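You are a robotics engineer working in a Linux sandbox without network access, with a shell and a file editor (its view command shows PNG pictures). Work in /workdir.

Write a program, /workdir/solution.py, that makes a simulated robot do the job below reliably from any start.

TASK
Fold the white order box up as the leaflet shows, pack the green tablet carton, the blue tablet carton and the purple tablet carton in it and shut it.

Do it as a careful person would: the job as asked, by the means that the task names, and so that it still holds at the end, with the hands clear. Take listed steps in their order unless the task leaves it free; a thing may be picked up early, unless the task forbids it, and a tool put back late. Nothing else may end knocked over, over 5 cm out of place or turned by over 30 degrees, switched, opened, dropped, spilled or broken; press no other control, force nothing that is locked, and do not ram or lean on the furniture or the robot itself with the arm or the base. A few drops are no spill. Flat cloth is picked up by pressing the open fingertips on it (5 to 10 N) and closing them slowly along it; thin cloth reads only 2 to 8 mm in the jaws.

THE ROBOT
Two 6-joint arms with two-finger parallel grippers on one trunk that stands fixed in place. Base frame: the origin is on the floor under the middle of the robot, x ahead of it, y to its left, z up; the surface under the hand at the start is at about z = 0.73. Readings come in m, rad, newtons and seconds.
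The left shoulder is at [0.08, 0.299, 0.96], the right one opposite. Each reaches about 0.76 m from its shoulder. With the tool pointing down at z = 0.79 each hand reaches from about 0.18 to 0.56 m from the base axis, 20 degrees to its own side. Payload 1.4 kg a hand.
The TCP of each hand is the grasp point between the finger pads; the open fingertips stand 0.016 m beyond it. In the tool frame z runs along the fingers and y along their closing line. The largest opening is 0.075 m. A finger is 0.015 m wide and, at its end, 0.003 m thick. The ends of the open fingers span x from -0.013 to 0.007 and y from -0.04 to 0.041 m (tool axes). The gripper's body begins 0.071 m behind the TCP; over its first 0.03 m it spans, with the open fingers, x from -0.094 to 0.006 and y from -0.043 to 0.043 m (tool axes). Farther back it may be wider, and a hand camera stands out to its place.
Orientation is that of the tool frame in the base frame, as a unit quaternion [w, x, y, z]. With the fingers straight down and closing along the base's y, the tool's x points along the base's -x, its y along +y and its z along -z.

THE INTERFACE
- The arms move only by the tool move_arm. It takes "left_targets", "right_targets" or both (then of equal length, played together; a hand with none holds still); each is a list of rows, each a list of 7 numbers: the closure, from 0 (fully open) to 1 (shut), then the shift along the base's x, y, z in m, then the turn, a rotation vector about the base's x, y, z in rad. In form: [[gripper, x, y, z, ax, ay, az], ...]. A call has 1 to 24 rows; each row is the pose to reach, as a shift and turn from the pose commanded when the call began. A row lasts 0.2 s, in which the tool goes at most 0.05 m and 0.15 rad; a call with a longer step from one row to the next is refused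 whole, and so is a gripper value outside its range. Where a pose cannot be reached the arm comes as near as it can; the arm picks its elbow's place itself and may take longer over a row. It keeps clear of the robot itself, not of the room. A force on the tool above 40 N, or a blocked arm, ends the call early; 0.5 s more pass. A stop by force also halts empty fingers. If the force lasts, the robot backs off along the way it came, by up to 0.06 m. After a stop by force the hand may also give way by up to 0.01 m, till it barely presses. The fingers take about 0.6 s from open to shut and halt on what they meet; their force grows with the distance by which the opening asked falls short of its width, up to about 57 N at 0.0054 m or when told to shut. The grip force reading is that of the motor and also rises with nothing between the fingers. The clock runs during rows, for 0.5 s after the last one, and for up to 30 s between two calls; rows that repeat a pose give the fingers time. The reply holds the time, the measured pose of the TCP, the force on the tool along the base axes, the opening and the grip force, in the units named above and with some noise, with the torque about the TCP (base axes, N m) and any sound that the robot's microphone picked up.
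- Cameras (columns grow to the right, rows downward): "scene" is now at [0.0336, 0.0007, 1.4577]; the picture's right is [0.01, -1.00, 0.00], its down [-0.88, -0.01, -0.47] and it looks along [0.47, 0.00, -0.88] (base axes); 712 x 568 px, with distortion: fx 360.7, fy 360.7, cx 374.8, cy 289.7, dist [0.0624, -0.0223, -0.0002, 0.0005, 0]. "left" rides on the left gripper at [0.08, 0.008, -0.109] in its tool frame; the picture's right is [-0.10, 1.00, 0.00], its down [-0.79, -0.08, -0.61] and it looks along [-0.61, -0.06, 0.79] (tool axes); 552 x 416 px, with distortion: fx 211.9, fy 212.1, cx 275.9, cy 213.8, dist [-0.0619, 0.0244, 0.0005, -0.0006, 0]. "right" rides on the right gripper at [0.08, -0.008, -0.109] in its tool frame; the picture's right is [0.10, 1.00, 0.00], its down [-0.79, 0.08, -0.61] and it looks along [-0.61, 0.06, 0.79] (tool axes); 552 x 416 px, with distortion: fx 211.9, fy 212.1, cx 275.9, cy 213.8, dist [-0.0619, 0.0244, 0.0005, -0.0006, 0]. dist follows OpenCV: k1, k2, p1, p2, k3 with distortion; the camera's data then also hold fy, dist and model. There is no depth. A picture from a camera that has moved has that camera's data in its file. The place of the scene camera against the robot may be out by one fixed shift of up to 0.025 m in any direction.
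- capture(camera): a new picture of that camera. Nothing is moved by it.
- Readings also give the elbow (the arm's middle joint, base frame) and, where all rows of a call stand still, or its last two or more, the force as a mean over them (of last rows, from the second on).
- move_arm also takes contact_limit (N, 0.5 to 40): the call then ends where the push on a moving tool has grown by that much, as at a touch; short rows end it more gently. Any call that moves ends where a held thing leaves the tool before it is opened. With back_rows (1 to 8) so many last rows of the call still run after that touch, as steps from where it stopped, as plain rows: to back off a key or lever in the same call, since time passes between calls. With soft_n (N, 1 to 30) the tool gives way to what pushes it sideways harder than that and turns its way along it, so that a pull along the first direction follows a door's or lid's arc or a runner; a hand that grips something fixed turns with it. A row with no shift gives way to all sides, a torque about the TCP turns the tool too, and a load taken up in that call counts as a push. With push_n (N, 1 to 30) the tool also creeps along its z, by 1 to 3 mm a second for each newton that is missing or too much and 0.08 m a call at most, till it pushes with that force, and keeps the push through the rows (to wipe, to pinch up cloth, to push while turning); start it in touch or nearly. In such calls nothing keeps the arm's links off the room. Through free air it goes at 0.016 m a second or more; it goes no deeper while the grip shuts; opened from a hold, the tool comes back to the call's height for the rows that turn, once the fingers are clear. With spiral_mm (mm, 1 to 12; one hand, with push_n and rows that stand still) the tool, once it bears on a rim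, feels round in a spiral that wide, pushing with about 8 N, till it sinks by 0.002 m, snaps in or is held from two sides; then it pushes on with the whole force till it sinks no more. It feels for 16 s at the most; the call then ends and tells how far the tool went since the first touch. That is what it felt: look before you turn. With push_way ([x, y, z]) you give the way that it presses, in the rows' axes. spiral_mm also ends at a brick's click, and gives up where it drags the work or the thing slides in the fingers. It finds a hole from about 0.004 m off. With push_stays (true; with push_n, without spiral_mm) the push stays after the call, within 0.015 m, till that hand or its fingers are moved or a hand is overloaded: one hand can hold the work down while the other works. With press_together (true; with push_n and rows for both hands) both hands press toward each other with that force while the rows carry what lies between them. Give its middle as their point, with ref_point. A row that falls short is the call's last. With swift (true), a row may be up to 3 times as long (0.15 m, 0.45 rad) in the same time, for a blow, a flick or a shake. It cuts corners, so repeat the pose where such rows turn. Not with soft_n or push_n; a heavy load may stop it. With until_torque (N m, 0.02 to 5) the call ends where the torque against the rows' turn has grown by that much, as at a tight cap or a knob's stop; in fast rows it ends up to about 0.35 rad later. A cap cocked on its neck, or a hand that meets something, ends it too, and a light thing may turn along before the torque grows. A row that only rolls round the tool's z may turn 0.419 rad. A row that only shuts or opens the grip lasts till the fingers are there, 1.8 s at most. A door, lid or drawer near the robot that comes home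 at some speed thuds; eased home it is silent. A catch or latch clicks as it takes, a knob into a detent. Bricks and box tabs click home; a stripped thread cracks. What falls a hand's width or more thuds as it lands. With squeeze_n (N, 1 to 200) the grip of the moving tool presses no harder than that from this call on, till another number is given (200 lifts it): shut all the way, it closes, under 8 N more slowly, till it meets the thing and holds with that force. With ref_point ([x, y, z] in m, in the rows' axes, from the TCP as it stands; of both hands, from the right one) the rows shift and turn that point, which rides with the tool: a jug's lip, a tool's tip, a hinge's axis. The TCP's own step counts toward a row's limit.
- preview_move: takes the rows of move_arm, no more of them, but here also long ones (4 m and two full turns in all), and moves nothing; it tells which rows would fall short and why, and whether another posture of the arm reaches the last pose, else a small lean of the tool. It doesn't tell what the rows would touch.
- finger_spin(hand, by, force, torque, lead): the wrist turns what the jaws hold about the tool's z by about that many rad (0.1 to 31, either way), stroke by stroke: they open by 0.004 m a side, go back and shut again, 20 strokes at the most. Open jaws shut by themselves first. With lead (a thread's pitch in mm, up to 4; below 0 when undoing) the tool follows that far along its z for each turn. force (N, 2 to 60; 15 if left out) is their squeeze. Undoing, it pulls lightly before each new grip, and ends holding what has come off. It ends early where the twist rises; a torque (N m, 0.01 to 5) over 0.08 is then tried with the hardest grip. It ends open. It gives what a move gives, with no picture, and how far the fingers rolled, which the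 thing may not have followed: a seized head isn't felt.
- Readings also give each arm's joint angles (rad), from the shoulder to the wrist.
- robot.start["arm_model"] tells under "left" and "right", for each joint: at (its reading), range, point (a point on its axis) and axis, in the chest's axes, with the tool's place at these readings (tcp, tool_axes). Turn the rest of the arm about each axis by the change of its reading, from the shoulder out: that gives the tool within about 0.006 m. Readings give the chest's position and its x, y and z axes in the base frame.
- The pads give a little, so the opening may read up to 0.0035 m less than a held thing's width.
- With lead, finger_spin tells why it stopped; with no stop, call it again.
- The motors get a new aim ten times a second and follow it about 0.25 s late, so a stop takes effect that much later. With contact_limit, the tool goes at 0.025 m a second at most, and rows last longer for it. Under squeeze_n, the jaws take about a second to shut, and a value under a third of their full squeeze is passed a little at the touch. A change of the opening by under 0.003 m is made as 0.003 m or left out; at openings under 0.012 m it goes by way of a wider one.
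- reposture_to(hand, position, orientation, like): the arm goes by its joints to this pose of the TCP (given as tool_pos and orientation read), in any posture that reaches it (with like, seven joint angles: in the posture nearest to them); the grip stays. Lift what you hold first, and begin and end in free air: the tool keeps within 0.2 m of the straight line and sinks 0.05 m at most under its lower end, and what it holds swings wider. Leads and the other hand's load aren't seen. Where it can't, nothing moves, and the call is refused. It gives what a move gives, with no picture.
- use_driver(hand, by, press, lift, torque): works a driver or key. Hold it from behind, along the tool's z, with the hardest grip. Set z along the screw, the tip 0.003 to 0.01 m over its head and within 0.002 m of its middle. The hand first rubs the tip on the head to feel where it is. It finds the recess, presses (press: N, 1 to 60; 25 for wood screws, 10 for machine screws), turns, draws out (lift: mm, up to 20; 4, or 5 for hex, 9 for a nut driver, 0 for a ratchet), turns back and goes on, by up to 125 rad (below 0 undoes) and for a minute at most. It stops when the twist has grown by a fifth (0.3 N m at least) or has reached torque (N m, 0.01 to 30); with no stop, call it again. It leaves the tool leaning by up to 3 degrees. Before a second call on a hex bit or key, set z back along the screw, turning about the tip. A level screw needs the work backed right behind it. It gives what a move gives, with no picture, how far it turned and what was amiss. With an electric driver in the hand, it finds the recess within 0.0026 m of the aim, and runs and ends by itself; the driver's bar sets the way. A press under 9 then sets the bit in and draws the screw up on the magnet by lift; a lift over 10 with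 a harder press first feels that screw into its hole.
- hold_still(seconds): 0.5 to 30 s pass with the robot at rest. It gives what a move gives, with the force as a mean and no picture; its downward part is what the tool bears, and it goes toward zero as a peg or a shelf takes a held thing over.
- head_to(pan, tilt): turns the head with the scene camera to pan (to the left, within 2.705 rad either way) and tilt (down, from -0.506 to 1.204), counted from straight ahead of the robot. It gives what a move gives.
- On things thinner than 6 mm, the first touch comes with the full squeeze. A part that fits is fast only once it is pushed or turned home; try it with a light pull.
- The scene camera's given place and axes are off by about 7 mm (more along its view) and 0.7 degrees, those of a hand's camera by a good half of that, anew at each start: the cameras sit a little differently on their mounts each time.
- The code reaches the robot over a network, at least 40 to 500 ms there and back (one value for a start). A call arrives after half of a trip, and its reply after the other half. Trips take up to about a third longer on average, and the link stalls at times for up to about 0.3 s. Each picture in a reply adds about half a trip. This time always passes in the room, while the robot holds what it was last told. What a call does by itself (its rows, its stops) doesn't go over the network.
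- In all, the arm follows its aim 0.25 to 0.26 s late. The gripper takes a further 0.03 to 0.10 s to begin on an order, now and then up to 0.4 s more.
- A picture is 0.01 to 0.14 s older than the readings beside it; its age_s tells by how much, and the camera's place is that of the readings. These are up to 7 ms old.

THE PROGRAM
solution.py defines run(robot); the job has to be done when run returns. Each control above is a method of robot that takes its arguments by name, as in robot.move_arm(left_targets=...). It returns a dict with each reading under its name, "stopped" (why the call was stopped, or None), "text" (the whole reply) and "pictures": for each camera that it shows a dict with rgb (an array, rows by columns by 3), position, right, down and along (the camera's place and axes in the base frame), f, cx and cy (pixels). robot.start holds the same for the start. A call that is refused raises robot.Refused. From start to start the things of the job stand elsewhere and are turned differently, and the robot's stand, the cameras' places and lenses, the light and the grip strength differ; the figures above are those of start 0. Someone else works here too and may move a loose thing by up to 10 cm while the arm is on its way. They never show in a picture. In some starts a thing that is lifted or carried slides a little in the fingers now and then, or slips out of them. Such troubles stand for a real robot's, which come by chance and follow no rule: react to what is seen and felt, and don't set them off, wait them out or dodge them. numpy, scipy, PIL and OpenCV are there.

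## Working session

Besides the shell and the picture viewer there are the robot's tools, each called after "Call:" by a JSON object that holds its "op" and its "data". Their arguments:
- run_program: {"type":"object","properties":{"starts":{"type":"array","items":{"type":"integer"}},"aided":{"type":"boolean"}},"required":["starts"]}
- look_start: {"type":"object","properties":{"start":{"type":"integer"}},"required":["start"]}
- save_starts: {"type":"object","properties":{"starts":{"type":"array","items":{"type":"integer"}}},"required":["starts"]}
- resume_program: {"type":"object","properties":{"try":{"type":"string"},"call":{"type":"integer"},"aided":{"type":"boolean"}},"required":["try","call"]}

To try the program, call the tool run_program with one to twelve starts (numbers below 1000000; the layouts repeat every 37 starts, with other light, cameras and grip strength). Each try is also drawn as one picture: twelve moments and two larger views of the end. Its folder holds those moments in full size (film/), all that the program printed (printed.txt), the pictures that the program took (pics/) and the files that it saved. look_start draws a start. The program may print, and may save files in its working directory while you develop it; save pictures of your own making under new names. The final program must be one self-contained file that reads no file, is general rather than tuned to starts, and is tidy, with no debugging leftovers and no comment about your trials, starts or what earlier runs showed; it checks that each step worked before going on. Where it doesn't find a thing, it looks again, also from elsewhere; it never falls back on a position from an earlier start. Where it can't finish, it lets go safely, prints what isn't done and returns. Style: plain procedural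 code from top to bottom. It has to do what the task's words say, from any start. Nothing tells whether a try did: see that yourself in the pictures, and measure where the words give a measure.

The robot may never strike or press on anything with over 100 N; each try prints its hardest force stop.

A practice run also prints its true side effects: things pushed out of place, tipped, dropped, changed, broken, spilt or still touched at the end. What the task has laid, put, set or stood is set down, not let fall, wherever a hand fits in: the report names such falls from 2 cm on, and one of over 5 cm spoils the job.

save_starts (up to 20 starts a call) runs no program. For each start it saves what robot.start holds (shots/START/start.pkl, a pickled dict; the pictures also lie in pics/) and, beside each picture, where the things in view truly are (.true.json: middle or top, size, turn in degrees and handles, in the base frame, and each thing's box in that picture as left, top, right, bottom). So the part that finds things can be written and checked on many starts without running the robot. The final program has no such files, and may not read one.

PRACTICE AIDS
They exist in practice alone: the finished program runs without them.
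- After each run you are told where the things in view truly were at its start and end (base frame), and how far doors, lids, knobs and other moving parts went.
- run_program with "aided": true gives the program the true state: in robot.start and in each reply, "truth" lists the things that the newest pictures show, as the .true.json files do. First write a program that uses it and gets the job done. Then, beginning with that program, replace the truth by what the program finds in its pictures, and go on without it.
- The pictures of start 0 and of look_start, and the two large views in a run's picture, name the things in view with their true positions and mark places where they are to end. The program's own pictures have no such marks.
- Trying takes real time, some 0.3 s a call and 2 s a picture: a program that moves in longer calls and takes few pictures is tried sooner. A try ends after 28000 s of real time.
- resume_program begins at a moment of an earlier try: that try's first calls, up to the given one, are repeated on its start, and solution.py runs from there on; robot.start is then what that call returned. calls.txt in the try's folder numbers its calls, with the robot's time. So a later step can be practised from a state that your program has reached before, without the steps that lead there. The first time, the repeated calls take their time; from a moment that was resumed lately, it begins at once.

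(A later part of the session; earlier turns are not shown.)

Call:
{"op": "run_program", "data": {"starts": [1,3,8,9,11,14,15,20], "aided": true}}

```text
start 1: the program ran to its end; ended at 1261 s after 715 calls; force stops 1, the hardest at 40 N; side effects: none; picture: runs/066_start1/film.png
truly, at the start (base frame, m): white order box middle [0.291, 0.069, 0.731], turned -67.0 degrees; green tablet carton middle [0.32, 0.284, 0.738], turned 88.0 degrees; white order box inside top [0.292, 0.069, 0.733], turned -67.0 degrees; blue tablet carton middle [0.512, 0.281, 0.738], turned -146.0 degrees; purple tablet carton middle [0.287, -0.189, 0.738], turned 126.0 degrees; white order box right front ear middle [0.259, -0.06, 0.731], turned to -0.0 degrees (shut 90.0, open 0.0); white order box front wall middle [0.219, 0.039, 0.731], turned to -0.0 degrees (shut 90.0, open 0.0); white order box right side middle [0.332, -0.03, 0.731], turned to 0.0 degrees (shut 90.0, open 0.0); white order box wall top middle [0.197, 0.03, 0.731], turned to -0.0 degrees (shut 90.0, open 0.0); white order box inner wall middle [0.176, 0.021, 0.731], turned to -0.0 degrees (shut 90.0, open 0.0); white order box left lid wing middle [0.394, 0.216, 0.731], turned to 0.0 degrees (shut 90.0, open 0.0); white order box left back ear middle [0.32, 0.197, 0.731], turned to 0.0 degrees (shut 90.0, open 0.0); white order box right back ear middle [0.402, -0.001, 0.731], turned to 0.0 degrees (shut 90.0, open 0.0); white order box back wall middle [0.362, 0.098, 0.731], turned to -0.0 degrees (shut 90.0, open 0.0); white order box left side middle [0.25, 0.168, 0.731], turned to 0.0 degrees (shut 90.0, open 0.0); white order box left front ear middle [0.177, 0.137, 0.731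], turned to -0.0 degrees (shut 90.0, open 0.0)
truly, at the end (base frame, m): white order box middle [0.364, 0.097, 0.731], turned -180.0 degrees; green tablet carton middle [0.314, 0.103, 0.741], turned 87.0 degrees; white order box inside top [0.364, 0.095, 0.733], turned -180.0 degrees; blue tablet carton middle [0.362, 0.089, 0.741], turned 90.0 degrees; purple tablet carton middle [0.411, 0.092, 0.741], turned -92.0 degrees; grooved post middle [0.343, -0.486, 0.794], turned -90.0 degrees; grooved post middle [0.343, -0.43, 0.794], turned -90.0 degrees; grooved post middle [0.343, -0.374, 0.794], turned -90.0 degrees; peg board middle [0.343, -0.43, 0.744], turned -90.0 degrees; battery middle [0.453, -0.485, 0.755], turned -90.0 degrees; battery middle [0.453, -0.423, 0.755], turned -90.0 degrees
truly, parts that move: white order box right front ear turns from 90 (shut) to 0 (open) degrees: -0 at the start, -26.5 to 163.1 on the way, 89.5 at the end; white order box front wall turns from 90 (shut) to 0 (open) degrees: -0 at the start, -0.3 to 90.6 on the way, 89.3 at the end; white order box right side turns from 90 (shut) to 0 (open) degrees: 0 at the start, 0 to 145.4 on the way, 89.6 at the end; white order box wall top turns from 90 (shut) to 0 (open) degrees: -0 at the start, -0 to 99.9 on the way, 92.8 at the end; white order box inner wall turns from 90 (shut) to 0 (open) degrees: -0 at the start, -2.2 to 107.4 on the way, 86.2 at the end; white order box left lid wing turns from 90 (shut) to 0 (open) degrees: 0 at the start, 0 to 168.9 on the way, 86.8 at the end; white order box left back ear turns from 90 (shut) to 0 (open) degrees: 0 at the start, -24.8 to 169.3 on the way, 86.6 at the end; white order box right back ear turns from 90 (shut) to 0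 (open) degrees: 0 at the start, -26.5 to 172 on the way, 89.2 at the end

start 3: the program ran to its end; ended at 1410 s after 687 calls; force stops 1, the hardest at 40 N; side effects: none; picture: runs/066_start3/film.png
truly, at the start (base frame, m): white order box middle [0.362, 0.041, 0.731], turned -92.0 degrees; green tablet carton middle [0.297, 0.239, 0.738], turned -75.0 degrees; white order box inside top [0.364, 0.041, 0.733], turned -92.0 degrees; blue tablet carton middle [0.568, 0.216, 0.738], turned -68.0 degrees; purple tablet carton middle [0.476, -0.179, 0.738], turned -165.0 degrees; white order box left side middle [0.366, 0.148, 0.731], turned to 0.0 degrees (shut 90.0, open 0.0); white order box left front ear middle [0.287, 0.151, 0.731], turned to -0.0 degrees (shut 90.0, open 0.0); white order box left back ear middle [0.443, 0.145, 0.731], turned to 0.0 degrees (shut 90.0, open 0.0); white order box right front ear middle [0.28, -0.063, 0.731], turned to -0.0 degrees (shut 90.0, open 0.0); white order box right side middle [0.359, -0.066, 0.731], turned to 0.0 degrees (shut 90.0, open 0.0); white order box wall top middle [0.261, 0.045, 0.731], turned to -0.0 degrees (shut 90.0, open 0.0); white order box front wall middle [0.285, 0.044, 0.731], turned to -0.0 degrees (shut 90.0, open 0.0); white order box inner wall middle [0.238, 0.045, 0.731], turned to -0.0 degrees (shut 90.0, open 0.0); white order box left lid wing middle [0.517, 0.132, 0.731], turned to 0.0 degrees (shut 90.0, open 0.0); white order box right back ear middle [0.435, -0.068, 0.731], turned to 0.0 degrees (shut 90.0, open 0.0); white order box back wall middle [0.44, 0.038, 0.731], turned to -0.0 degrees (shut 90.0, open 0.0)
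truly, at the end (base frame, m): white order box middle [0.381, 0.017, 0.731], turned -5.0 degrees; green tablet carton middle [0.33, 0.03, 0.741], turned 84.0 degrees; white order box inside top [0.381, 0.019, 0.733], turned -5.0 degrees; blue tablet carton middle [0.377, 0.021, 0.741], turned 86.0 degrees; purple tablet carton middle [0.43, 0.016, 0.741], turned -96.0 degrees; grooved post middle [0.443, -0.48, 0.794], turned -90.0 degrees; grooved post middle [0.443, -0.536, 0.794], turned -90.0 degrees; grooved post middle [0.443, -0.424, 0.794], turned -90.0 degrees; peg board middle [0.443, -0.48, 0.744], turned -90.0 degrees
truly, parts that move: white order box left side turns from 90 (shut) to 0 (open) degrees: 0 at the start, 0 to 146.4 on the way, 89.9 at the end; white order box left front ear turns from 90 (shut) to 0 (open) degrees: -0 at the start, -27.9 to 172 on the way, 89.5 at the end; white order box left back ear turns from 90 (shut) to 0 (open) degrees: 0 at the start, -27.9 to 172 on the way, 88.7 at the end; white order box right front ear turns from 90 (shut) to 0 (open) degrees: -0 at the start, -23.8 to 172 on the way, 89.5 at the end; white order box right side turns from 90 (shut) to 0 (open) degrees: 0 at the start, 0 to 144.4 on the way, 89.5 at the end; white order box wall top turns from 90 (shut) to 0 (open) degrees: -0 at the start, -0 to 98.6 on the way, 93.5 at the end; white order box front wall turns from 90 (shut) to 0 (open) degrees: -0 at the start, -0.3 to 90.7 on the way, 89.3 at the end; white order box inner wall turns from 90 (shut) to 0 (open) degrees: -0 at the start, -1.3 to 108.5 on the way, 85.5 at the end

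start 8: the program ran to its end; ended at 139 s after 66 calls; force stops 0; side effects: none; picture: runs/066_start8/film.png
truly, at the start (base frame, m): white order box middle [0.263, -0.102, 0.731], turned -150.0 degrees; green tablet carton middle [0.366, 0.074, 0.738], turned -82.0 degrees; white order box inside top [0.263, -0.103, 0.733], turned -150.0 degrees; blue tablet carton middle [0.518, -0.12, 0.738], turned -55.0 degrees; white order box left front ear middle [0.316, 0.02, 0.731], turned to -0.0 degrees (shut 90.0, open 0.0); white order box wall top middle [0.213, -0.014, 0.731], turned to -0.0 degrees (shut 90.0, open 0.0); white order box front wall middle [0.224, -0.034, 0.731], turned to -0.0 degrees (shut 90.0, open 0.0); white order box inner wall middle [0.201, 0.007, 0.731], turned to -0.0 degrees (shut 90.0, open 0.0); white order box left side middle [0.356, -0.049, 0.731], turned to 0.0 degrees (shut 90.0, open 0.0); white order box left back ear middle [0.393, -0.115, 0.731], turned to 0.0 degrees (shut 90.0, open 0.0); white order box back wall middle [0.301, -0.169, 0.731], turned to -0.0 degrees (shut 90.0, open 0.0); white order box right side middle [0.169, -0.155, 0.731], turned to 0.0 degrees (shut 90.0, open 0.0); white order box lid flap middle [0.37, -0.29, 0.731], turned to 0.0 degrees (shut 90.0, open 0.0); leaflet middle [0.557, -0.411, 0.863], turned -147.0 degrees; white order box right lid wing middle [0.253, -0.281, 0.731], turned to 0.0 degrees (shut 90.0, open 0.0); white order box lid middle [0.336, -0.231, 0.731], turned to -0.0 degrees (shut 90.0, open 0.0)
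truly, at the end (base frame, m): white order box middle [0.263, -0.102, 0.731], turned -150.0 degrees; green tablet carton middle [0.237, -0.535, 0.738], turned 92.0 degrees; white order box inside top [0.263, -0.103, 0.733], turned -150.0 degrees; blue tablet carton middle [0.549, -0.165, 0.738], turned -8.0 degrees; purple tablet carton middle [0.098, -0.489, 0.738], turned -33.0 degrees; grooved post middle [-0.022, -0.507, 0.794], turned -135.0 degrees; grooved post middle [-0.062, -0.547, 0.794], turned -135.0 degrees; battery middle [0.021, -0.619, 0.755], turned -135.0 degrees; lamp bar middle [0.096, -0.648, 0.738], turned -135.0 degrees; grooved post middle [-0.101, -0.586, 0.794], turned -135.0 degrees; battery middle [-0.023, -0.663, 0.755], turned -135.0 degrees; peg board middle [-0.062, -0.547, 0.744], turned -135.0 degrees; black panel middle [-0.052, -0.81, 0.791], turned -135.0 degrees; white order box right lid wing middle [0.253, -0.281, 0.731], turned to 0.0 degrees (shut 90.0, open 0.0); white order box right back ear middle [0.208, -0.221, 0.731], turned to 0.0 degrees (shut 90.0, open 0.0); white order box lid flap middle [0.37, -0.29, 0.731], turned to 0.0 degrees (shut 90.0, open 0.0)
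truly, parts that move: white order box left front ear turns from 90 (shut) to 0 (open) degrees: -0 at the start, -0 to -0 on the way, -0 at the end; white order box wall top turns from 90 (shut) to 0 (open) degrees: -0 at the start, -0 to -0 on the way, -0 at the end; white order box front wall turns from 90 (shut) to 0 (open) degrees: -0 at the start, -0 to -0 on the way, -0 at the end; white order box inner wall turns from 90 (shut) to 0 (open) degrees: -0 at the start, -0 to -0 on the way, -0 at the end; white order box left side turns from 90 (shut) to 0 (open) degrees: 0 at the start, 0 to 0 on the way, 0 at the end; white order box left back ear turns from 90 (shut) to 0 (open) degrees: 0 at the start, 0 to 0 on the way, 0 at the end; white order box back wall turns from 90 (shut) to 0 (open) degrees: -0 at the start, -0 to -0 on the way, -0 at the end; white order box right side turns from 90 (shut) to 0 (open) degrees: 0 at the start, 0 to 0 on the way, 0 at the end

start 9: the program ran to its end; ended at 1238 s after 646 calls; force stops 0; side effects: none; picture: runs/066_start9/film.png
truly, at the start (base frame, m): white order box middle [0.435, -0.032, 0.731], turned -105.0 degrees; green tablet carton middle [0.646, 0.105, 0.738], turned 33.0 degrees; white order box inside top [0.437, -0.032, 0.733], turned -105.0 degrees; blue tablet carton middle [0.542, 0.142, 0.738], turned 168.0 degrees; purple tablet carton middle [0.471, -0.395, 0.738], turned -82.0 degrees; white order box right front ear middle [0.331, -0.114, 0.731], turned to -0.0 degrees (shut 90.0, open 0.0); white order box right side middle [0.407, -0.135, 0.731], turned to 0.0 degrees (shut 90.0, open 0.0); white order box wall top middle [0.338, -0.005, 0.731], turned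 to -0.0 degrees (shut 90.0, open 0.0); white order box inner wall middle [0.315, 0.001, 0.731], turned to -0.0 degrees (shut 90.0, open 0.0); white order box front wall middle [0.361, -0.012, 0.731], turned to -0.0 degrees (shut 90.0, open 0.0); white order box right back ear middle [0.481, -0.155, 0.731], turned to 0.0 degrees (shut 90.0, open 0.0); white order box back wall middle [0.51, -0.052, 0.731], turned to -0.0 degrees (shut 90.0, open 0.0); white order box left front ear middle [0.387, 0.092, 0.731], turned to -0.0 degrees (shut 90.0, open 0.0); white order box right lid wing middle [0.556, -0.165, 0.731], turned to 0.0 degrees (shut 90.0, open 0.0); white order box left side middle [0.464, 0.071, 0.731], turned to 0.0 degrees (shut 90.0, open 0.0); white order box lid middle [0.579, -0.071, 0.731], turned to -0.0 degrees (shut 90.0, open 0.0)
truly, at the end (base frame, m): white order box middle [0.374, -0.032, 0.731], turned 173.0 degrees; white order box inside top [0.374, -0.034, 0.733], turned 173.0 degrees; grooved post middle [0.493, -0.524, 0.794], turned -90.0 degrees; grooved post middle [0.493, -0.58, 0.794], turned -90.0 degrees; grooved post middle [0.493, -0.636, 0.794], turned -90.0 degrees
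truly, parts that move: white order box right front ear turns from 90 (shut) to 0 (open) degrees: -0 at the start, -25.3 to 160.8 on the way, 89.5 at the end; white order box right side turns from 90 (shut) to 0 (open) degrees: 0 at the start, 0 to 145 on the way, 89.9 at the end; white order box wall top turns from 90 (shut) to 0 (open) degrees: -0 at the start, -0.1 to 98.2 on the way, 85.3 at the end; white order box inner wall turns from 90 (shut) to 0 (open) degrees: -0 at the start, -0.8 to 111.3 on the way, 95 at the end; white order box front wall turns from 90 (shut) to 0 (open) degrees: -0 at the start, -0.5 to 90.1 on the way, 89.4 at the end; white order box right back ear turns from 90 (shut) to 0 (open) degrees: 0 at the start, -25.2 to 172 on the way, 90.1 at the end; white order box back wall turns from 90 (shut) to 0 (open) degrees: -0 at the start, -1.1 to 90.7 on the way, 87.2 at the end; white order box left front ear turns from 90 (shut) to 0 (open) degrees: -0 at the start, -21.5 to 132.2 on the way, 89.5 at the end

start 11: the program ran to its end; ended at 1173 s after 685 calls; force stops 0; side effects: none; picture: runs/066_start11/film.png
truly, at the start (base frame, m): white order box middle [0.558, 0.17, 0.731], turned 148.0 degrees; green tablet carton middle [0.385, 0.27, 0.738], turned -175.0 degrees; white order box inside top [0.558, 0.169, 0.733], turned 148.0 degrees; blue tablet carton middle [0.329, 0.001, 0.738], turned -98.0 degrees; purple tablet carton middle [0.377, -0.199, 0.738], turned -51.0 degrees; white order box lid flap middle [0.442, -0.013, 0.731], turned to 0.0 degrees (shut 90.0, open 0.0); white order box right lid wing middle [0.395, 0.094, 0.731], turned to 0.0 degrees (shut 90.0, open 0.0); white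 order box right back ear middle [0.427, 0.163, 0.731], turned to 0.0 degrees (shut 90.0, open 0.0); white order box lid middle [0.478, 0.044, 0.731], turned to -0.0 degrees (shut 90.0, open 0.0); white order box right side middle [0.468, 0.228, 0.731], turned to 0.0 degrees (shut 90.0, open 0.0); white order box back wall middle [0.517, 0.105, 0.731], turned to -0.0 degrees (shut 90.0, open 0.0); white order box right front ear middle [0.511, 0.294, 0.731], turned to -0.0 degrees (shut 90.0, open 0.0); white order box left lid wing middle [0.559, -0.01, 0.731], turned to 0.0 degrees (shut 90.0, open 0.0); grooved post middle [0.443, -0.374, 0.794], turned -90.0 degrees; white order box front wall middle [0.6, 0.235, 0.731], turned to -0.0 degrees (shut 90.0, open 0.0); white order box left back ear middle [0.608, 0.048, 0.731], turned to 0.0 degrees (shut 90.0, open 0.0)
truly, at the end (base frame, m): white order box middle [0.397, 0.076, 0.731], turned 9.0 degrees; green tablet carton middle [0.394, 0.08, 0.741], turned -81.0 degrees; white order box inside top [0.397, 0.077, 0.733], turned 9.0 degrees; blue tablet carton middle [0.341, 0.064, 0.741], turned 104.0 degrees; purple tablet carton middle [0.435, 0.082, 0.741], turned 99.0 degrees; grooved post middle [0.443, -0.486, 0.794], turned -90.0 degrees; grooved post middle [0.443, -0.43, 0.794], turned -90.0 degrees; grooved post middle [0.443, -0.374, 0.794], turned -90.0 degrees; peg board middle [0.443, -0.43, 0.744], turned -90.0 degrees
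truly, parts that move: white order box lid flap turns from 90 (shut) to 0 (open) degrees: 0 at the start, 0 to 114.4 on the way, 28.9 at the end; white order box right lid wing turns from 90 (shut) to 0 (open) degrees: 0 at the start, 0 to 159.3 on the way, 83.3 at the end; white order box right back ear turns from 90 (shut) to 0 (open) degrees: 0 at the start, -14 to 172 on the way, 88.2 at the end; white order box lid turns from 90 (shut) to 0 (open) degrees: -0 at the start, -4.9 to 86.8 on the way, 51.4 at the end; white order box right side turns from 90 (shut) to 0 (open) degrees: 0 at the start, 0 to 140 on the way, 88.8 at the end; white order box back wall turns from 90 (shut) to 0 (open) degrees: -0 at the start, -0.4 to 90.7 on the way, 52.1 at the end; white order box right front ear turns from 90 (shut) to 0 (open) degrees: -0 at the start, -13.8 to 172 on the way, 89.5 at the end; white order box left lid wing turns from 90 (shut) to 0 (open) degrees: 0 at the start, 0 to 171.2 on the way, 89.6 at the end
solution.py:705: RuntimeWarning: divide by zero encountered in log
  band, *round_it = (np.log(sample(view.rgb, project(view, on_box(place, x, y, 0) + patch * [long, 1, 1] @ about(UP, place[2]).T))).mean(0)
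solution.py:708: RuntimeWarning: invalid value encountered in subtract
  hue, contrast = hue / np.linalg.norm(hue), contrast - contrast.mean(1, keepdims=True)

start 14: the program ran to its end; ended at 1761 s after 946 calls; force stops 0; side effects: none; picture: runs/066_start14/film.png
truly, at the start (base frame, m): white order box middle [0.49, 0.014, 0.731], turned -69.0 degrees; green tablet carton middle [0.393, 0.187, 0.738], turned -170.0 degrees; white order box inside top [0.491, 0.015, 0.733], turned -69.0 degrees; blue tablet carton middle [0.58, 0.232, 0.738], turned 163.0 degrees; purple tablet carton middle [0.48, -0.253, 0.738], turned 84.0 degrees; white order box left front ear middle [0.377, 0.085, 0.731], turned to -0.0 degrees (shut 90.0, open 0.0); white order box left side middle [0.451, 0.114, 0.731], turned to 0.0 degrees (shut 90.0, open 0.0); white order box inner wall middle [0.374, -0.031, 0.731], turned to 0.0 degrees (shut 90.0, open 0.0); white order box left back ear middle [0.522, 0.142, 0.731], turned to 0.0 degrees (shut 90.0, open 0.0); white order box wall top middle [0.395, -0.022, 0.731], turned to -0.0 degrees (shut 90.0, open 0.0); white order box front wall middle [0.418, -0.014, 0.731], turned to -0.0 degrees (shut 90.0, open 0.0); white order box right front ear middle [0.455, -0.114, 0.731], turned to -0.0 degrees (shut 90.0, open 0.0); white order box left lid wing middle [0.596, 0.16, 0.731], turned to 0.0 degrees (shut 90.0, open 0.0); white order box back wall middle [0.562, 0.043, 0.731], turned to -0.0 degrees (shut 90.0, open 0.0); white order box right side middle [0.529, -0.085, 0.731], turned to 0.0 degrees (shut 90.0, open 0.0); white order box lid middle [0.629, 0.069, 0.731], turned to -0.0 degrees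 (shut 90.0, open 0.0)
truly, at the end (base frame, m): white order box middle [0.347, 0.011, 0.731], turned 11.0 degrees; green tablet carton middle [0.295, -0.407, 0.738], turned -73.0 degrees; white order box inside top [0.347, 0.013, 0.733], turned 11.0 degrees; blue tablet carton middle [0.58, 0.232, 0.738], turned 163.0 degrees; purple tablet carton middle [0.341, -0.475, 0.738], turned 58.0 degrees; white order box lid flap middle [0.307, 0.224, 0.732], turned to 0.0 degrees (shut 90.0, open 0.0); grooved post middle [0.493, -0.536, 0.794], turned -90.0 degrees; grooved post middle [0.493, -0.48, 0.794], turned -90.0 degrees; grooved post middle [0.493, -0.424, 0.794], turned -90.0 degrees
truly, parts that move: white order box left front ear turns from 90 (shut) to 0 (open) degrees: -0 at the start, -27.9 to 159.9 on the way, 84 at the end; white order box left side turns from 90 (shut) to 0 (open) degrees: 0 at the start, 0 to 146.4 on the way, 87.2 at the end; white order box inner wall turns from 90 (shut) to 0 (open) degrees: 0 at the start, -0.2 to 13 on the way, 2.7 at the end; white order box left back ear turns from 90 (shut) to 0 (open) degrees: 0 at the start, -27.9 to 172 on the way, 88.2 at the end; white order box wall top turns from 90 (shut) to 0 (open) degrees: -0 at the start, -0 to 93.9 on the way, 48.6 at the end; white order box front wall turns from 90 (shut) to 0 (open) degrees: -0 at the start, -0.4 to 91.8 on the way, 47 at the end; white order box right front ear turns from 90 (shut) to 0 (open) degrees: -0 at the start, -27.7 to 172 on the way, 94.8 at the end; white order box left lid wing turns from 90 (shut) to 0 (open) degrees: 0 at the start, 0 to 0.3 on the way, 0.2 at the end

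start 15: the program ran to its end; ended at 1231 s after 685 calls; force stops 0; side effects: none; picture: runs/066_start15/film.png
truly, at the start (base frame, m): white order box middle [0.378, -0.134, 0.731], turned -22.0 degrees; green tablet carton middle [0.292, 0.143, 0.738], turned 137.0 degrees; white order box inside top [0.378, -0.132, 0.733], turned -22.0 degrees; blue tablet carton middle [0.591, 0.115, 0.738], turned 101.0 degrees; purple tablet carton middle [0.437, -0.378, 0.738], turned -48.0 degrees; white order box wall top middle [0.34, -0.228, 0.731], turned to -0.0 degrees (shut 90.0, open 0.0); white order box front wall middle [0.349, -0.205, 0.731], turned to -0.0 degrees (shut 90.0, open 0.0); white order box inner wall middle [0.331, -0.249, 0.731], turned to 0.0 degrees (shut 90.0, open 0.0); white order box left lid wing middle [0.344, 0.043, 0.731], turned to 0.0 degrees (shut 90.0, open 0.0); white order box left front ear middle [0.249, -0.167, 0.731], turned to -0.0 degrees (shut 90.0, open 0.0); white order box left back ear middle [0.307, -0.023, 0.731], turned to 0.0 degrees (shut 90.0, open 0.0); white order box right front ear middle [0.448, -0.247, 0.731], turned to -0.0 degrees (shut 90.0, open 0.0); white order box left side middle [0.278, -0.094, 0.731], turned to 0.0 degrees (shut 90.0, open 0.0); white order box lid middle [0.433, 0.005, 0.731], turned to -0.0 degrees (shut 90.0, open 0.0); white order box lid flap middle [0.458, 0.068, 0.731], turned to 0.0 degrees (shut 90.0, open 0.0); white order box right side middle [0.477, -0.173, 0.731], turned to 0.0 degrees (shut 90.0, open 0.0)
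truly, at the end (base frame, m): white order box middle [0.375, -0.058, 0.731], turned -179.0 degrees; white order box inside top [0.375, -0.059, 0.733], turned -179.0 degrees; grooved post middle [0.393, -0.53, 0.794], turned -90.0 degrees; grooved post middle [0.393, -0.474, 0.794], turned -90.0 degrees; grooved post middle [0.393, -0.586, 0.794], turned -90.0 degrees; peg board middle [0.393, -0.53, 0.744], turned -90.0 degrees
truly, parts that move: white order box wall top turns from 90 (shut) to 0 (open) degrees: -0 at the start, -0 to 99.7 on the way, 91.1 at the end; white order box front wall turns from 90 (shut) to 0 (open) degrees: -0 at the start, -0.3 to 89.9 on the way, 89.3 at the end; white order box inner wall turns from 90 (shut) to 0 (open) degrees: 0 at the start, -2.7 to 109.6 on the way, 88.9 at the end; white order box left lid wing turns from 90 (shut) to 0 (open) degrees: 0 at the start, 0 to 170.5 on the way, 88.7 at the end; white order box left front ear turns from 90 (shut) to 0 (open) degrees: -0 at the start, -25 to 172 on the way, 89.5 at the end; white order box left back ear turns from 90 (shut) to 0 (open) degrees: 0 at the start, -25 to 172 on the way, 94.2 at the end; white order box right front ear turns from 90 (shut) to 0 (open) degrees: -0 at the start, -19.3 to 172 on the way, 89.5 at the end; white order box left side turns from 90 (shut) to 0 (open) degrees: 0 at the start, 0 to 144.9 on the way, 89.8 at the end

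start 20: the program ran to its end; ended at 1502 s after 773 calls; force stops 2, the hardest at 40 N; side effects: none; picture: runs/066_start20/film.png
truly, at the start (base frame, m): white order box middle [0.464, 0.116, 0.731], turned -59.0 degrees; green tablet carton middle [0.42, 0.323, 0.738], turned -42.0 degrees; white order box inside top [0.466, 0.117, 0.733], turned -59.0 degrees; blue tablet carton middle [0.719, 0.342, 0.738], turned 117.0 degrees; purple tablet carton middle [0.468, -0.102, 0.738], turned 124.0 degrees; white order box left side middle [0.409, 0.208, 0.731], turned to 0.0 degrees (shut 90.0, open 0.0); white order box inner wall middle [0.358, 0.052, 0.731], turned to -0.0 degrees (shut 90.0, open 0.0); white order box left front ear middle [0.341, 0.167, 0.731], turned to -0.0 degrees (shut 90.0, open 0.0); white order box wall top middle [0.378, 0.064, 0.731], turned to -0.0 degrees (shut 90.0, open 0.0); white order box left back ear middle [0.474, 0.247, 0.731], turned to 0.0 degrees (shut 90.0, open 0.0); white order box front wall middle [0.398, 0.076, 0.731], turned to -0.0 degrees (shut 90.0, open 0.0); white order box right front ear middle [0.452, -0.016, 0.731], turned to -0.0 degrees (shut 90.0, open 0.0); white order box left lid wing middle [0.544, 0.278, 0.731], turned to 0.0 degrees (shut 90.0, open 0.0); white order box back wall middle [0.53, 0.156, 0.731], turned to -0.0 degrees (shut 90.0, open 0.0); white order box right side middle [0.52, 0.025, 0.731], turned to 0.0 degrees (shut 90.0, open 0.0); white order box lid middle [0.592, 0.194, 0.731], turned to -0.0 degrees (shut 90.0, open 0.0)
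truly, at the end (base frame, m): white order box middle [0.423, 0.265, 0.732], turned 156.0 degrees; green tablet carton middle [0.405, -0.375, 0.738], turned 90.0 degrees; white order box inside top [0.423, 0.264, 0.733], turned 156.0 degrees; blue tablet carton middle [0.719, 0.342, 0.738], turned 117.0 degrees; purple tablet carton middle [0.332, -0.37, 0.738], turned 30.0 degrees; white order box right side middle [0.345, 0.3, 0.752], turned to 91.8 degrees (shut 90.0, open 0.0); white order box right back ear middle [0.344, 0.241, 0.751], turned to 88.5 degrees (shut 90.0, open 0.0); white order box wall top middle [0.445, 0.314, 0.773], turned to 80.1 degrees (shut 90.0, open 0.0); white order box front wall middle [0.446, 0.317, 0.752], turned to 89.4 degrees (shut 90.0, open 0.0); white order box inner wall middle [0.443, 0.311, 0.754], turned to 98.8 degrees (shut 90.0, open 0.0)
truly, parts that move: white order box left side turns from 90 (shut) to 0 (open) degrees: 0 at the start, 0 to 144 on the way, 90 at the end; white order box inner wall turns from 90 (shut) to 0 (open) degrees: -0 at the start, -4.1 to 110.2 on the way, 98.8 at the end; white order box left front ear turns from 90 (shut) to 0 (open) degrees: -0 at the start, -22.8 to 172 on the way, 89.5 at the end; white order box wall top turns from 90 (shut) to 0 (open) degrees: -0 at the start, -0 to 99.7 on the way, 80.1 at the end; white order box left back ear turns from 90 (shut) to 0 (open) degrees: 0 at the start, -22.7 to 169.3 on the way, 85.2 at the end; white order box front wall turns from 90 (shut) to 0 (open) degrees: -0 at the start, -0.3 to 90.9 on the way, 89.4 at the end; white order box right front ear turns from 90 (shut) to 0 (open) degrees: -0 at the start, -14.7 to 169.3 on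 the way, 89.5 at the end; white order box left lid wing turns from 90 (shut) to 0 (open) degrees: 0 at the start, -0.2 to 82.8 on the way, 55.9 at the end
```

```bash
cd /workdir; cat lg.sh; for s in 1 3 8 9 11 14 15 20; do echo "--- $s"; grep -E "MARK|Error|END" runs/066_start$s/log.txt | cut -c1-170 | tail -4; done
```

```text
#!/bin/bash
# lg.sh run from_mark to_mark [exclude regex] [maxchars]
for d in runs/$1*; do echo "## $d"; awk -v a="$2" -v b="$3" 'BEGIN{on=(a<0)} {if(on)print} /^== MARK/{if($3==a)on=1; if($3==b)on=0}' $d/log.txt | grep -Ev "${4:-zzzz}" | cut -c1-130 | sed 's/ side//; s/^ *//; s/stopped in row//; s/the force on the tool passed its limit.*/FORCE/; s/the held thing left the tool/LEFT/; s/; the comman.*//; s/  */ /g; s/\. / /g; s/\.\]/]/g; s/\[ /[/g; s/-0 /0 /g; s/^look/L/; s/q0\./q/; s/tight travel/TT/; s/'"'"'//g; s/ $//' | tr '\n' '|' | head -c ${5:-4000}; echo; done
--- 1
== MARK 6 call 523 t 921 [  0.34   0.04 183.14] Rs88 Ls88 Rfe90 Lfe90 Rbe88 Lbe85 fw89 wt80 iw98 Rw89 Lw90 fl55
== MARK 7 call 613 t 1068 [  0.3    0.02 182.55] Rs88 Ls90 Rfe90 Lfe90 Rbe88 Lbe85 fw89 wt80 iw98 Rw89 Lw90 fl55
== MARK 8 call 715 t 1260 [  0.38  -0.06 186.81] Rs90 Ls90 Rfe90 Lfe90 Rbe89 Lbe87 fw89 wt93 iw86 bw32 lid56 Rw87 Lw87 fl21
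END 1260.5 Rs90 Ls90 Rfe90 Lfe90 Rbe89 Lbe87 fw89 wt93 iw86 bw32 lid56 Rw87 Lw87 fl21
--- 3
== MARK 6 call 491 t 1015 [   0.28   -0.07 -154.35] Rs88 Ls91 Rfe90 Lfe90 Rbe89 Lbe89 fw89 wt80 iw98 Rw92 Lw86 fl49
== MARK 7 call 620 t 1267 [   0.32   -0.06 -153.69] Rs88 Ls91 Rfe90 Lfe90 Rbe89 Lbe89 fw89 wt80 iw98 Rw92 Lw86 fl49
== MARK 8 call 687 t 1410 [ 0.38  0.03 -5.21] Rs90 Ls90 Rfe90 Lfe90 Rbe89 Lbe89 fw89 wt94 iw86 bw52 lid55 Rw91 Lw86 fl16
END 1409.8 Rs90 Ls90 Rfe90 Lfe90 Rbe89 Lbe89 fw89 wt94 iw86 bw52 lid55 Rw91 Lw86 fl16
--- 8
== MARK 0 call 18 t 44 [   0.27   -0.11 -151.26] 
Error take_from_memory:1692 < park:1797 < <lambda>:1864 < keep_trying:1169 < for_each_carton:1864 < <lambda>:1979 Stuck("the purple carton can't be seen")
END 138.7 
--- 9
== MARK 6 call 483 t 926 [   0.35   -0.11 -153.94] Rs88 Ls89 Rfe90 Lfe90 Rbe88 Lbe88 fw89 wt80 iw98 Rw84 Lw92 fl55
== MARK 7 call 592 t 1121 [   0.37   -0.04 -184.92] Rs88 Ls89 Rfe90 Lfe90 Rbe88 Lbe88 fw89 wt80 iw99 Rw84 Lw92 fl55
== MARK 8 call 646 t 1238 [   0.37   -0.03 -185.55] Rs90 Ls90 Rfe90 Lfe90 Rbe90 Lbe88 fw89 wt85 iw95 bw87 lid96 Rw87 Lw89 fl81
END 1238.2 Rs90 Ls90 Rfe90 Lfe90 Rbe90 Lbe88 fw89 wt85 iw95 bw87 lid96 Rw87 Lw89 fl81
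--- 11
== MARK 6 call 504 t 869 [  0.31  -0.04 204.61] Rs88 Ls92 Rfe90 Lfe90 Rbe88 Lbe88 fw89 wt81 iw98 Rw83 Lw91 fl60
== MARK 7 call 592 t 995 [  0.33  -0.05 204.06] Rs88 Ls92 Rfe90 Lfe90 Rbe88 Lbe88 fw89 wt81 iw98 Rw83 Lw91 fl60
== MARK 8 call 685 t 1173 [  0.39   0.09 369.47] Rs89 Ls92 Rfe90 Lfe90 Rbe88 Lbe90 fw89 wt82 iw97 bw52 lid51 Rw83 Lw90 fl29
END 1173.4 Rs89 Ls92 Rfe90 Lfe90 Rbe88 Lbe90 fw89 wt82 iw97 bw52 lid51 Rw83 Lw90 fl29
--- 14
== MARK 3 call 589 t 1044 [ 0.38 -0.14 12.48] Rs39 Ls87 Rfe91 Lfe81 Rbe88 Lbe89
== MARK 4 call 634 t 1115 [ 0.38 -0.11 12.4 ] Rs56 Ls87 Rfe80 Lfe81 Rbe87 Lbe88 wt49 iw3
Error keep_trying:1175 < work_through:1190 < <lambda>:1980 < run:1991 Stuck("the front didn't stay folded")
END 1760.6 Rs56 Ls87 Rfe95 Lfe84 Rbe87 Lbe88 fw47 wt49 iw3
--- 15
== MARK 6 call 447 t 774 [  0.25  -0.21 -47.23] Rs91 Ls88 Rfe90 Lfe90 Rbe90 Lbe87 fw89 wt80 iw99 Rw89 Lw92 fl58
== MARK 7 call 578 t 996 [  0.34  -0.1  -44.83] Rs91 Ls88 Rfe90 Lfe90 Rbe90 Lbe87 fw89 wt80 iw99 Rw89 Lw92 fl58
== MARK 8 call 685 t 1231 [   0.38   -0.07 -177.86] Rs91 Ls90 Rfe90 Lfe90 Rbe89 Lbe94 fw89 wt91 iw89 bw87 lid95 Rw88 Lw89 fl83
END 1231.1 Rs91 Ls90 Rfe90 Lfe90 Rbe89 Lbe94 fw89 wt91 iw89 bw87 lid95 Rw88 Lw89 fl83
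--- 20
== MARK 4 call 315 t 606 [0.45 0.21 5.98] Rs84 Ls86 Rfe83 Lfe88 Rbe89 Lbe85 wt53
== MARK 5 call 385 t 724 [   0.41    0.11 -172.81] Rs88 Ls88 Rfe90 Lfe90 Rbe89 Lbe85 fw89 wt80 iw99
Error keep_trying:1175 < work_through:1190 < <lambda>:1981 < run:1991 Stuck("the wings didn't stay folded")
END 1502.0 Rs92 Ls90 Rfe90 Lfe90 Rbe88 Lbe85 fw89 wt80 iw99 Rw92 Lw56 fl59
```

```bash
cd /workdir && for s in 1 3 9 11 15; do echo "--- $s"; ./lg.sh 066_start$s 7 9 'zzzz' 3500; done
```

```text
--- 1
## runs/066_start1
plan lid=0 28 [0.36 0 182.55] legs 1|leg left left 1 [0.36 0 182.55]|L 619 l q75 [0 4 0]|grip 2.3|L 626 l q65 [0 6 1]|way (left, 1) 0.21|SABOTAGE|L 630 l q71 [1 5 1]|L 636 r q88 [1 4 1]|grip 2.6|L 645 r q80 [1 2 2] bw31/32 lid0/13|over bw91 lid28 fl55 [1 2 0]|ready bw91 lid49 fl56 [1 -1 0]|148 bw91 lid52 fl56 [1 -1 0]|150 bw91 lid57 fl55 [1 -1 0]|156 bw90 lid65 fl55 [1 -1 0]|162 bw91 lid66 fl58 [1 -1 0]|169 bw91 lid65 fl62 [1 -1 0]|pressed bw87 lid92 fl-2 [0 0 0]|L 675 l q59 [-1 3 2] wt82/93 iw98/86 fl59/17|lid=55 [7, 22, 14, 40, 44, 20, 18, 18] [53 56] bw52 lid55 fl17 [-1 3 0]|plan lid=55 15 [0.36 0.02 182.67] legs 0|way (left, 1) 0.19|L 679 l q65 [0 4 2] wt82/93 iw98/86 fl59/17|over bw53 lid69 fl-9 [1 4 0]|ready bw56 lid68 fl7 [1 4 0]|148 bw59 lid67 fl13 [1 4 0]|150 bw57 lid67 fl8 [1 4 0]|156 bw56 lid68 fl30 [1 4 0]|162 bw56 lid68 fl50 [1 4 0]|169 bw56 lid68 fl68 [1 4 0]|pressed bw9 lid96 fl60 [-6 -67 0]|L 712 l q54 [20 -159 7] wt82/93 iw98/86 bw86/32 lid95/56 fl59/21|lid=56 [11, 3, -1, 21, 11, 11, 17, 30] [86 95] bw32 lid56 fl21 [1 -160 0]|== MARK 8 call 715 t 1260 [0.38 -0.06 186.81] Rs90 Ls90 Rfe90 Lfe90 Rbe89 Lbe87 fw89 wt93 iw86 bw32 lid56 Rw87 Lw87 fl21|END 1260.5 Rs90 Ls90 Rfe90 Lfe90 Rbe89 Lbe87 fw89 wt93 iw86 bw32 lid56 Rw87 Lw87 fl21|
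## runs/066_start11
plan lid=0 20 [0.37 0.03 354.06] legs 1|leg right left 1 [0.37 0.03 354.06]|L 595 r q69 [4 0 -0]|grip 2.2|L 603 r q61 [-2 3 -0]|way (right, -1) 0.19|L 606 r q70 [-1 3 -0]|L 612 l q73 [-1 -2 -1]|L 617 r q66 [1 3 -0]|lid=0 [71, 51, 33, 32, 43, 41, 47, 54] [0 0] bw0 lid0 fl60 [-1 -3 0]|plan lid=0 15 [0.39 0.09 370.5 ] legs 1|leg left front wall -1 [0.39 0.09 370.5 ]|L 624 l q67 [0 2 -0]|grip 9.0|L 631 l q76 [-1 3 0]|way (right, -1) 0.29|L 637 r q61 [-1 3 -0]|L 643 l q78 [-1 -1 -0]|grip 2.5|L 652 l q79 [-2 -1 1] bw32/34|over bw91 lid31 fl60 [2 1 0]|ready bw91 lid47 fl67 [4 -10 0]|148 bw91 lid59 fl77 [2 3 0]|150 bw91 lid68 fl82 [-2 24 0]|156 bw91 lid73 fl76 [-3 38 0]|162 bw90 lid73 fl75 [-3 40 0]|169 bw90 lid73 fl75 [-3 41 0]|pressed bw91 lid87 fl10 [-3 39 0]|L 682 r q61 [-7 12 0] bw83/52 lid89/51 fl64/29|lid=51 [-7, 18, 11, 15, 28, 4, 9, 41] [83 89] bw52 lid51 fl29 [5 -13 0]|== MARK 8 call 685 t 1173 [0.39 0.09 369.47] Rs89 Ls92 Rfe90 Lfe90 Rbe88 Lbe90 fw89 wt82 iw97 bw52 lid51 Rw83 Lw90 fl29|END 1173.4 Rs89 Ls92 Rfe90 Lfe90 Rbe88 Lbe90 fw89 wt82 iw97 bw52 lid51 Rw83 Lw90 fl29|
## runs/066_start14

## runs/066_start15
plan lid=0 19 [0.38 -0.06 180.17] legs 1|leg right front wall 1 [0.38 -0.06 -179.83]|L 581 r q73 [-1 -3 0]|grip 8.9|L 589 r q76 [-1 -1 0]|way (left, 1) 0.27|L 595 l q72 [-1 -2 0]|L 601 r q83 [0 -3 1]|grip 2.6|L 610 r q81 [0 -3 1] bw29/30 lid0/12|over bw91 lid28 fl65 [0 -3 0]|ready bw91 lid55 fl60 [0 -3 0]|148 bw84 lid74 fl66 [0 -3 0]|150 bw84 lid74 fl72 [0 -3 0]|156 bw84 lid75 fl85 [0 -3 0]|162 bw85 lid82 fl96 [0 -3 0]|169 bw86 lid88 fl95 [0 -3 0]|pressed bw91 lid93 fl85 [0 -7 0]|L 640 l q67 [1 -13 1] Lbe86/94 iw100/89 lid81/95 fl62/83|lid=95 [18, 36, 37, 31, 36, 36, 55, 45] [83 81] bw87 lid95 fl83 [0 -13 0]|L 645 r q57 [0 -11 1] Lbe86/94 iw100/89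 lid80/95 fl62/83|pressed bw87 lid95 fl83 [0 -11 0]|L 654 l q69 [1 -12 1] Lbe86/94 iw100/89 lid81/95 fl62/83|lid=95 [19, 40, 40, 36, 39, 41, 54, 45] [82 81] bw87 lid95 fl83 [0 -12 0]|L 659 r q54 [1 -11 1] Lbe86/94 iw100/89 lid80/95 fl62/83|pressed bw87 lid95 fl83 [0 -11 0]|L 668 l q72 [2 -11 2] Lbe86/94 iw100/89 lid82/95 fl62/83|lid=95 [19, 40, 41, 36, 37, 35, 56, 48] [82 82] bw87 lid95 fl83 [2 -11 0]|L 673 r q55 [1 -10 2] Lbe86/94 iw100/89 lid81/95 fl62/83|pressed bw87 lid95 fl83 [1 -10 0]|L 682 l q68 [2 -14 1] Lbe86/94 iw100/89 fl62/83|lid=95 [19, 38, 43, 38, 38, 44, 53, 55] [83 92] bw87 lid95 fl83 [2 -14 0]|== MARK 8 call 685 t 1231 [0.38 -0.07 -177.86] Rs91 Ls90 Rfe90 Lfe90 Rbe89 Lbe94 fw89 wt91 iw89 bw87 lid95 Rw88 Lw89 fl83|END 1231.1 Rs91 Ls90 Rfe90 Lfe90 Rbe89 Lbe94 fw89 wt91 iw89 bw87 lid95 Rw88 Lw89 fl83|
--- 3
## runs/066_start3
plan lid=0 20 [0.38 0.04 -3.69] legs 1|leg right left 1 [0.38 0.04 -3.69]|L 623 r q73 [1 2 -1]|!! 624 slide_box 3 (right hand): FORCE|plan lid=0 20 [0.38 0.03 -3.81] legs 1|leg right left 1 [0.38 0.03 -3.81]|L 628 r q72 [-3 2 -1]|grip 2.2|L 636 r q57 [-2 -4 -1]|way (right, -1) 0.23|SABOTAGE|L 639 r q60 [-2 -4 -1]|L 645 l q88 [-2 -4 -1]|grip 2.5|L 654 l q75 [-2 -3 -1] bw33/34|over bw91 lid30 fl49 [1 3 0]|ready bw91 lid50 fl50 [2 -1 0]|148 bw91 lid54 fl50 [2 -1 0]|150 bw91 lid59 fl50 [2 -1 0]|156 bw90 lid66 fl49 [2 -1 0]|162 bw90 lid67 fl50 [2 -1 0]|169 bw90 lid67 fl54 [2 -1 0]|pressed bw87 lid92 fl-2 [2 -1 0]|L 684 r q60 [-2 17 -0] wt82/94 iw98/86 bw86/52 lid93/55 fl54/16|lid=55 [8, 14, 16, 16, 20, 4, 29, 31] [86 93] bw52 lid55 fl16 [3 -17 0]|== MARK 8 call 687 t 1410 [0.38 0.03 -5.21] Rs90 Ls90 Rfe90 Lfe90 Rbe89 Lbe89 fw89 wt94 iw86 bw52 lid55 Rw91 Lw86 fl16|END 1409.8 Rs90 Ls90 Rfe90 Lfe90 Rbe89 Lbe89 fw89 wt94 iw86 bw52 lid55 Rw91 Lw86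 fl16|
--- 9
## runs/066_start9
way (left, 1) 0.25|L 598 l q77 [-2 3 0]|L 604 r q82 [-3 1 0]|grip 2.5|L 613 r q62 [-2 -1 1] bw31/30 lid0/16|over bw91 lid30 fl54 [-2 -1 0]|ready bw91 lid53 fl55 [-2 -1 0]|148 bw83 lid69 fl64 [-2 -1 0]|150 bw84 lid72 fl83 [-2 -1 0]|156 bw85 lid77 fl97 [-2 -1 0]|162 bw85 lid80 fl97 [-2 -1 0]|169 bw86 lid84 fl96 [-2 -1 0]|pressed bw91 lid93 fl85 [-2 -1 0]|L 643 l q73 [-1 2 1] fl60/81|lid=96 [11, 12, 26, 26, 26, 25, 52, 57] [86 96] bw87 lid96 fl81 [-1 2 0]|== MARK 8 call 646 t 1238 [0.37 -0.03 -185.55] Rs90 Ls90 Rfe90 Lfe90 Rbe90 Lbe88 fw89 wt85 iw95 bw87 lid96 Rw87 Lw89 fl81|END 1238.2 Rs90 Ls90 Rfe90 Lfe90 Rbe90 Lbe88 fw89 wt85 iw95 bw87 lid96 Rw87 Lw89 fl81|
--- 11
## runs/066_start11
plan lid=0 20 [0.37 0.03 354.06] legs 1|leg right left 1 [0.37 0.03 354.06]|L 595 r q69 [4 0 -0]|grip 2.2|L 603 r q61 [-2 3 -0]|way (right, -1) 0.19|L 606 r q70 [-1 3 -0]|L 612 l q73 [-1 -2 -1]|L 617 r q66 [1 3 -0]|lid=0 [71, 51, 33, 32, 43, 41, 47, 54] [0 0] bw0 lid0 fl60 [-1 -3 0]|plan lid=0 15 [0.39 0.09 370.5 ] legs 1|leg left front wall -1 [0.39 0.09 370.5 ]|L 624 l q67 [0 2 -0]|grip 9.0|L 631 l q76 [-1 3 0]|way (right, -1) 0.29|L 637 r q61 [-1 3 -0]|L 643 l q78 [-1 -1 -0]|grip 2.5|L 652 l q79 [-2 -1 1] bw32/34|over bw91 lid31 fl60 [2 1 0]|ready bw91 lid47 fl67 [4 -10 0]|148 bw91 lid59 fl77 [2 3 0]|150 bw91 lid68 fl82 [-2 24 0]|156 bw91 lid73 fl76 [-3 38 0]|162 bw90 lid73 fl75 [-3 40 0]|169 bw90 lid73 fl75 [-3 41 0]|pressed bw91 lid87 fl10 [-3 39 0]|L 682 r q61 [-7 12 0] bw83/52 lid89/51 fl64/29|lid=51 [-7, 18, 11, 15, 28, 4, 9, 41] [83 89] bw52 lid51 fl29 [5 -13 0]|== MARK 8 call 685 t 1173 [0.39 0.09 369.47] Rs89 Ls92 Rfe90 Lfe90 Rbe88 Lbe90 fw89 wt82 iw97 bw52 lid51 Rw83 Lw90 fl29|END 1173.4 Rs89 Ls92 Rfe90 Lfe90 Rbe88 Lbe90 fw89 wt82 iw97 bw52 lid51 Rw83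 Lw90 fl29|
--- 15
## runs/066_start15
plan lid=0 19 [0.38 -0.06 180.17] legs 1|leg right front wall 1 [0.38 -0.06 -179.83]|L 581 r q73 [-1 -3 0]|grip 8.9|L 589 r q76 [-1 -1 0]|way (left, 1) 0.27|L 595 l q72 [-1 -2 0]|L 601 r q83 [0 -3 1]|grip 2.6|L 610 r q81 [0 -3 1] bw29/30 lid0/12|over bw91 lid28 fl65 [0 -3 0]|ready bw91 lid55 fl60 [0 -3 0]|148 bw84 lid74 fl66 [0 -3 0]|150 bw84 lid74 fl72 [0 -3 0]|156 bw84 lid75 fl85 [0 -3 0]|162 bw85 lid82 fl96 [0 -3 0]|169 bw86 lid88 fl95 [0 -3 0]|pressed bw91 lid93 fl85 [0 -7 0]|L 640 l q67 [1 -13 1] Lbe86/94 iw100/89 lid81/95 fl62/83|lid=95 [18, 36, 37, 31, 36, 36, 55, 45] [83 81] bw87 lid95 fl83 [0 -13 0]|L 645 r q57 [0 -11 1] Lbe86/94 iw100/89 lid80/95 fl62/83|pressed bw87 lid95 fl83 [0 -11 0]|L 654 l q69 [1 -12 1] Lbe86/94 iw100/89 lid81/95 fl62/83|lid=95 [19, 40, 40, 36, 39, 41, 54, 45] [82 81] bw87 lid95 fl83 [0 -12 0]|L 659 r q54 [1 -11 1] Lbe86/94 iw100/89 lid80/95 fl62/83|pressed bw87 lid95 fl83 [0 -11 0]|L 668 l q72 [2 -11 2] Lbe86/94 iw100/89 lid82/95 fl62/83|lid=95 [19, 40, 41, 36, 37, 35, 56, 48] [82 82] bw87 lid95 fl83 [2 -11 0]|L 673 r q55 [1 -10 2] Lbe86/94 iw100/89 lid81/95 fl62/83|pressed bw87 lid95 fl83 [1 -10 0]|L 682 l q68 [2 -14 1] Lbe86/94 iw100/89 fl62/83|lid=95 [19, 38, 43, 38, 38, 44, 53, 55] [83 92] bw87 lid95 fl83 [2 -14 0]|== MARK 8 call 685 t 1231 [0.38 -0.07 -177.86] Rs91 Ls90 Rfe90 Lfe90 Rbe89 Lbe94 fw89 wt91 iw89 bw87 lid95 Rw88 Lw89 fl83|END 1231.1 Rs91 Ls90 Rfe90 Lfe90 Rbe89 Lbe94 fw89 wt91 iw89 bw87 lid95 Rw88 Lw89 fl83|
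```

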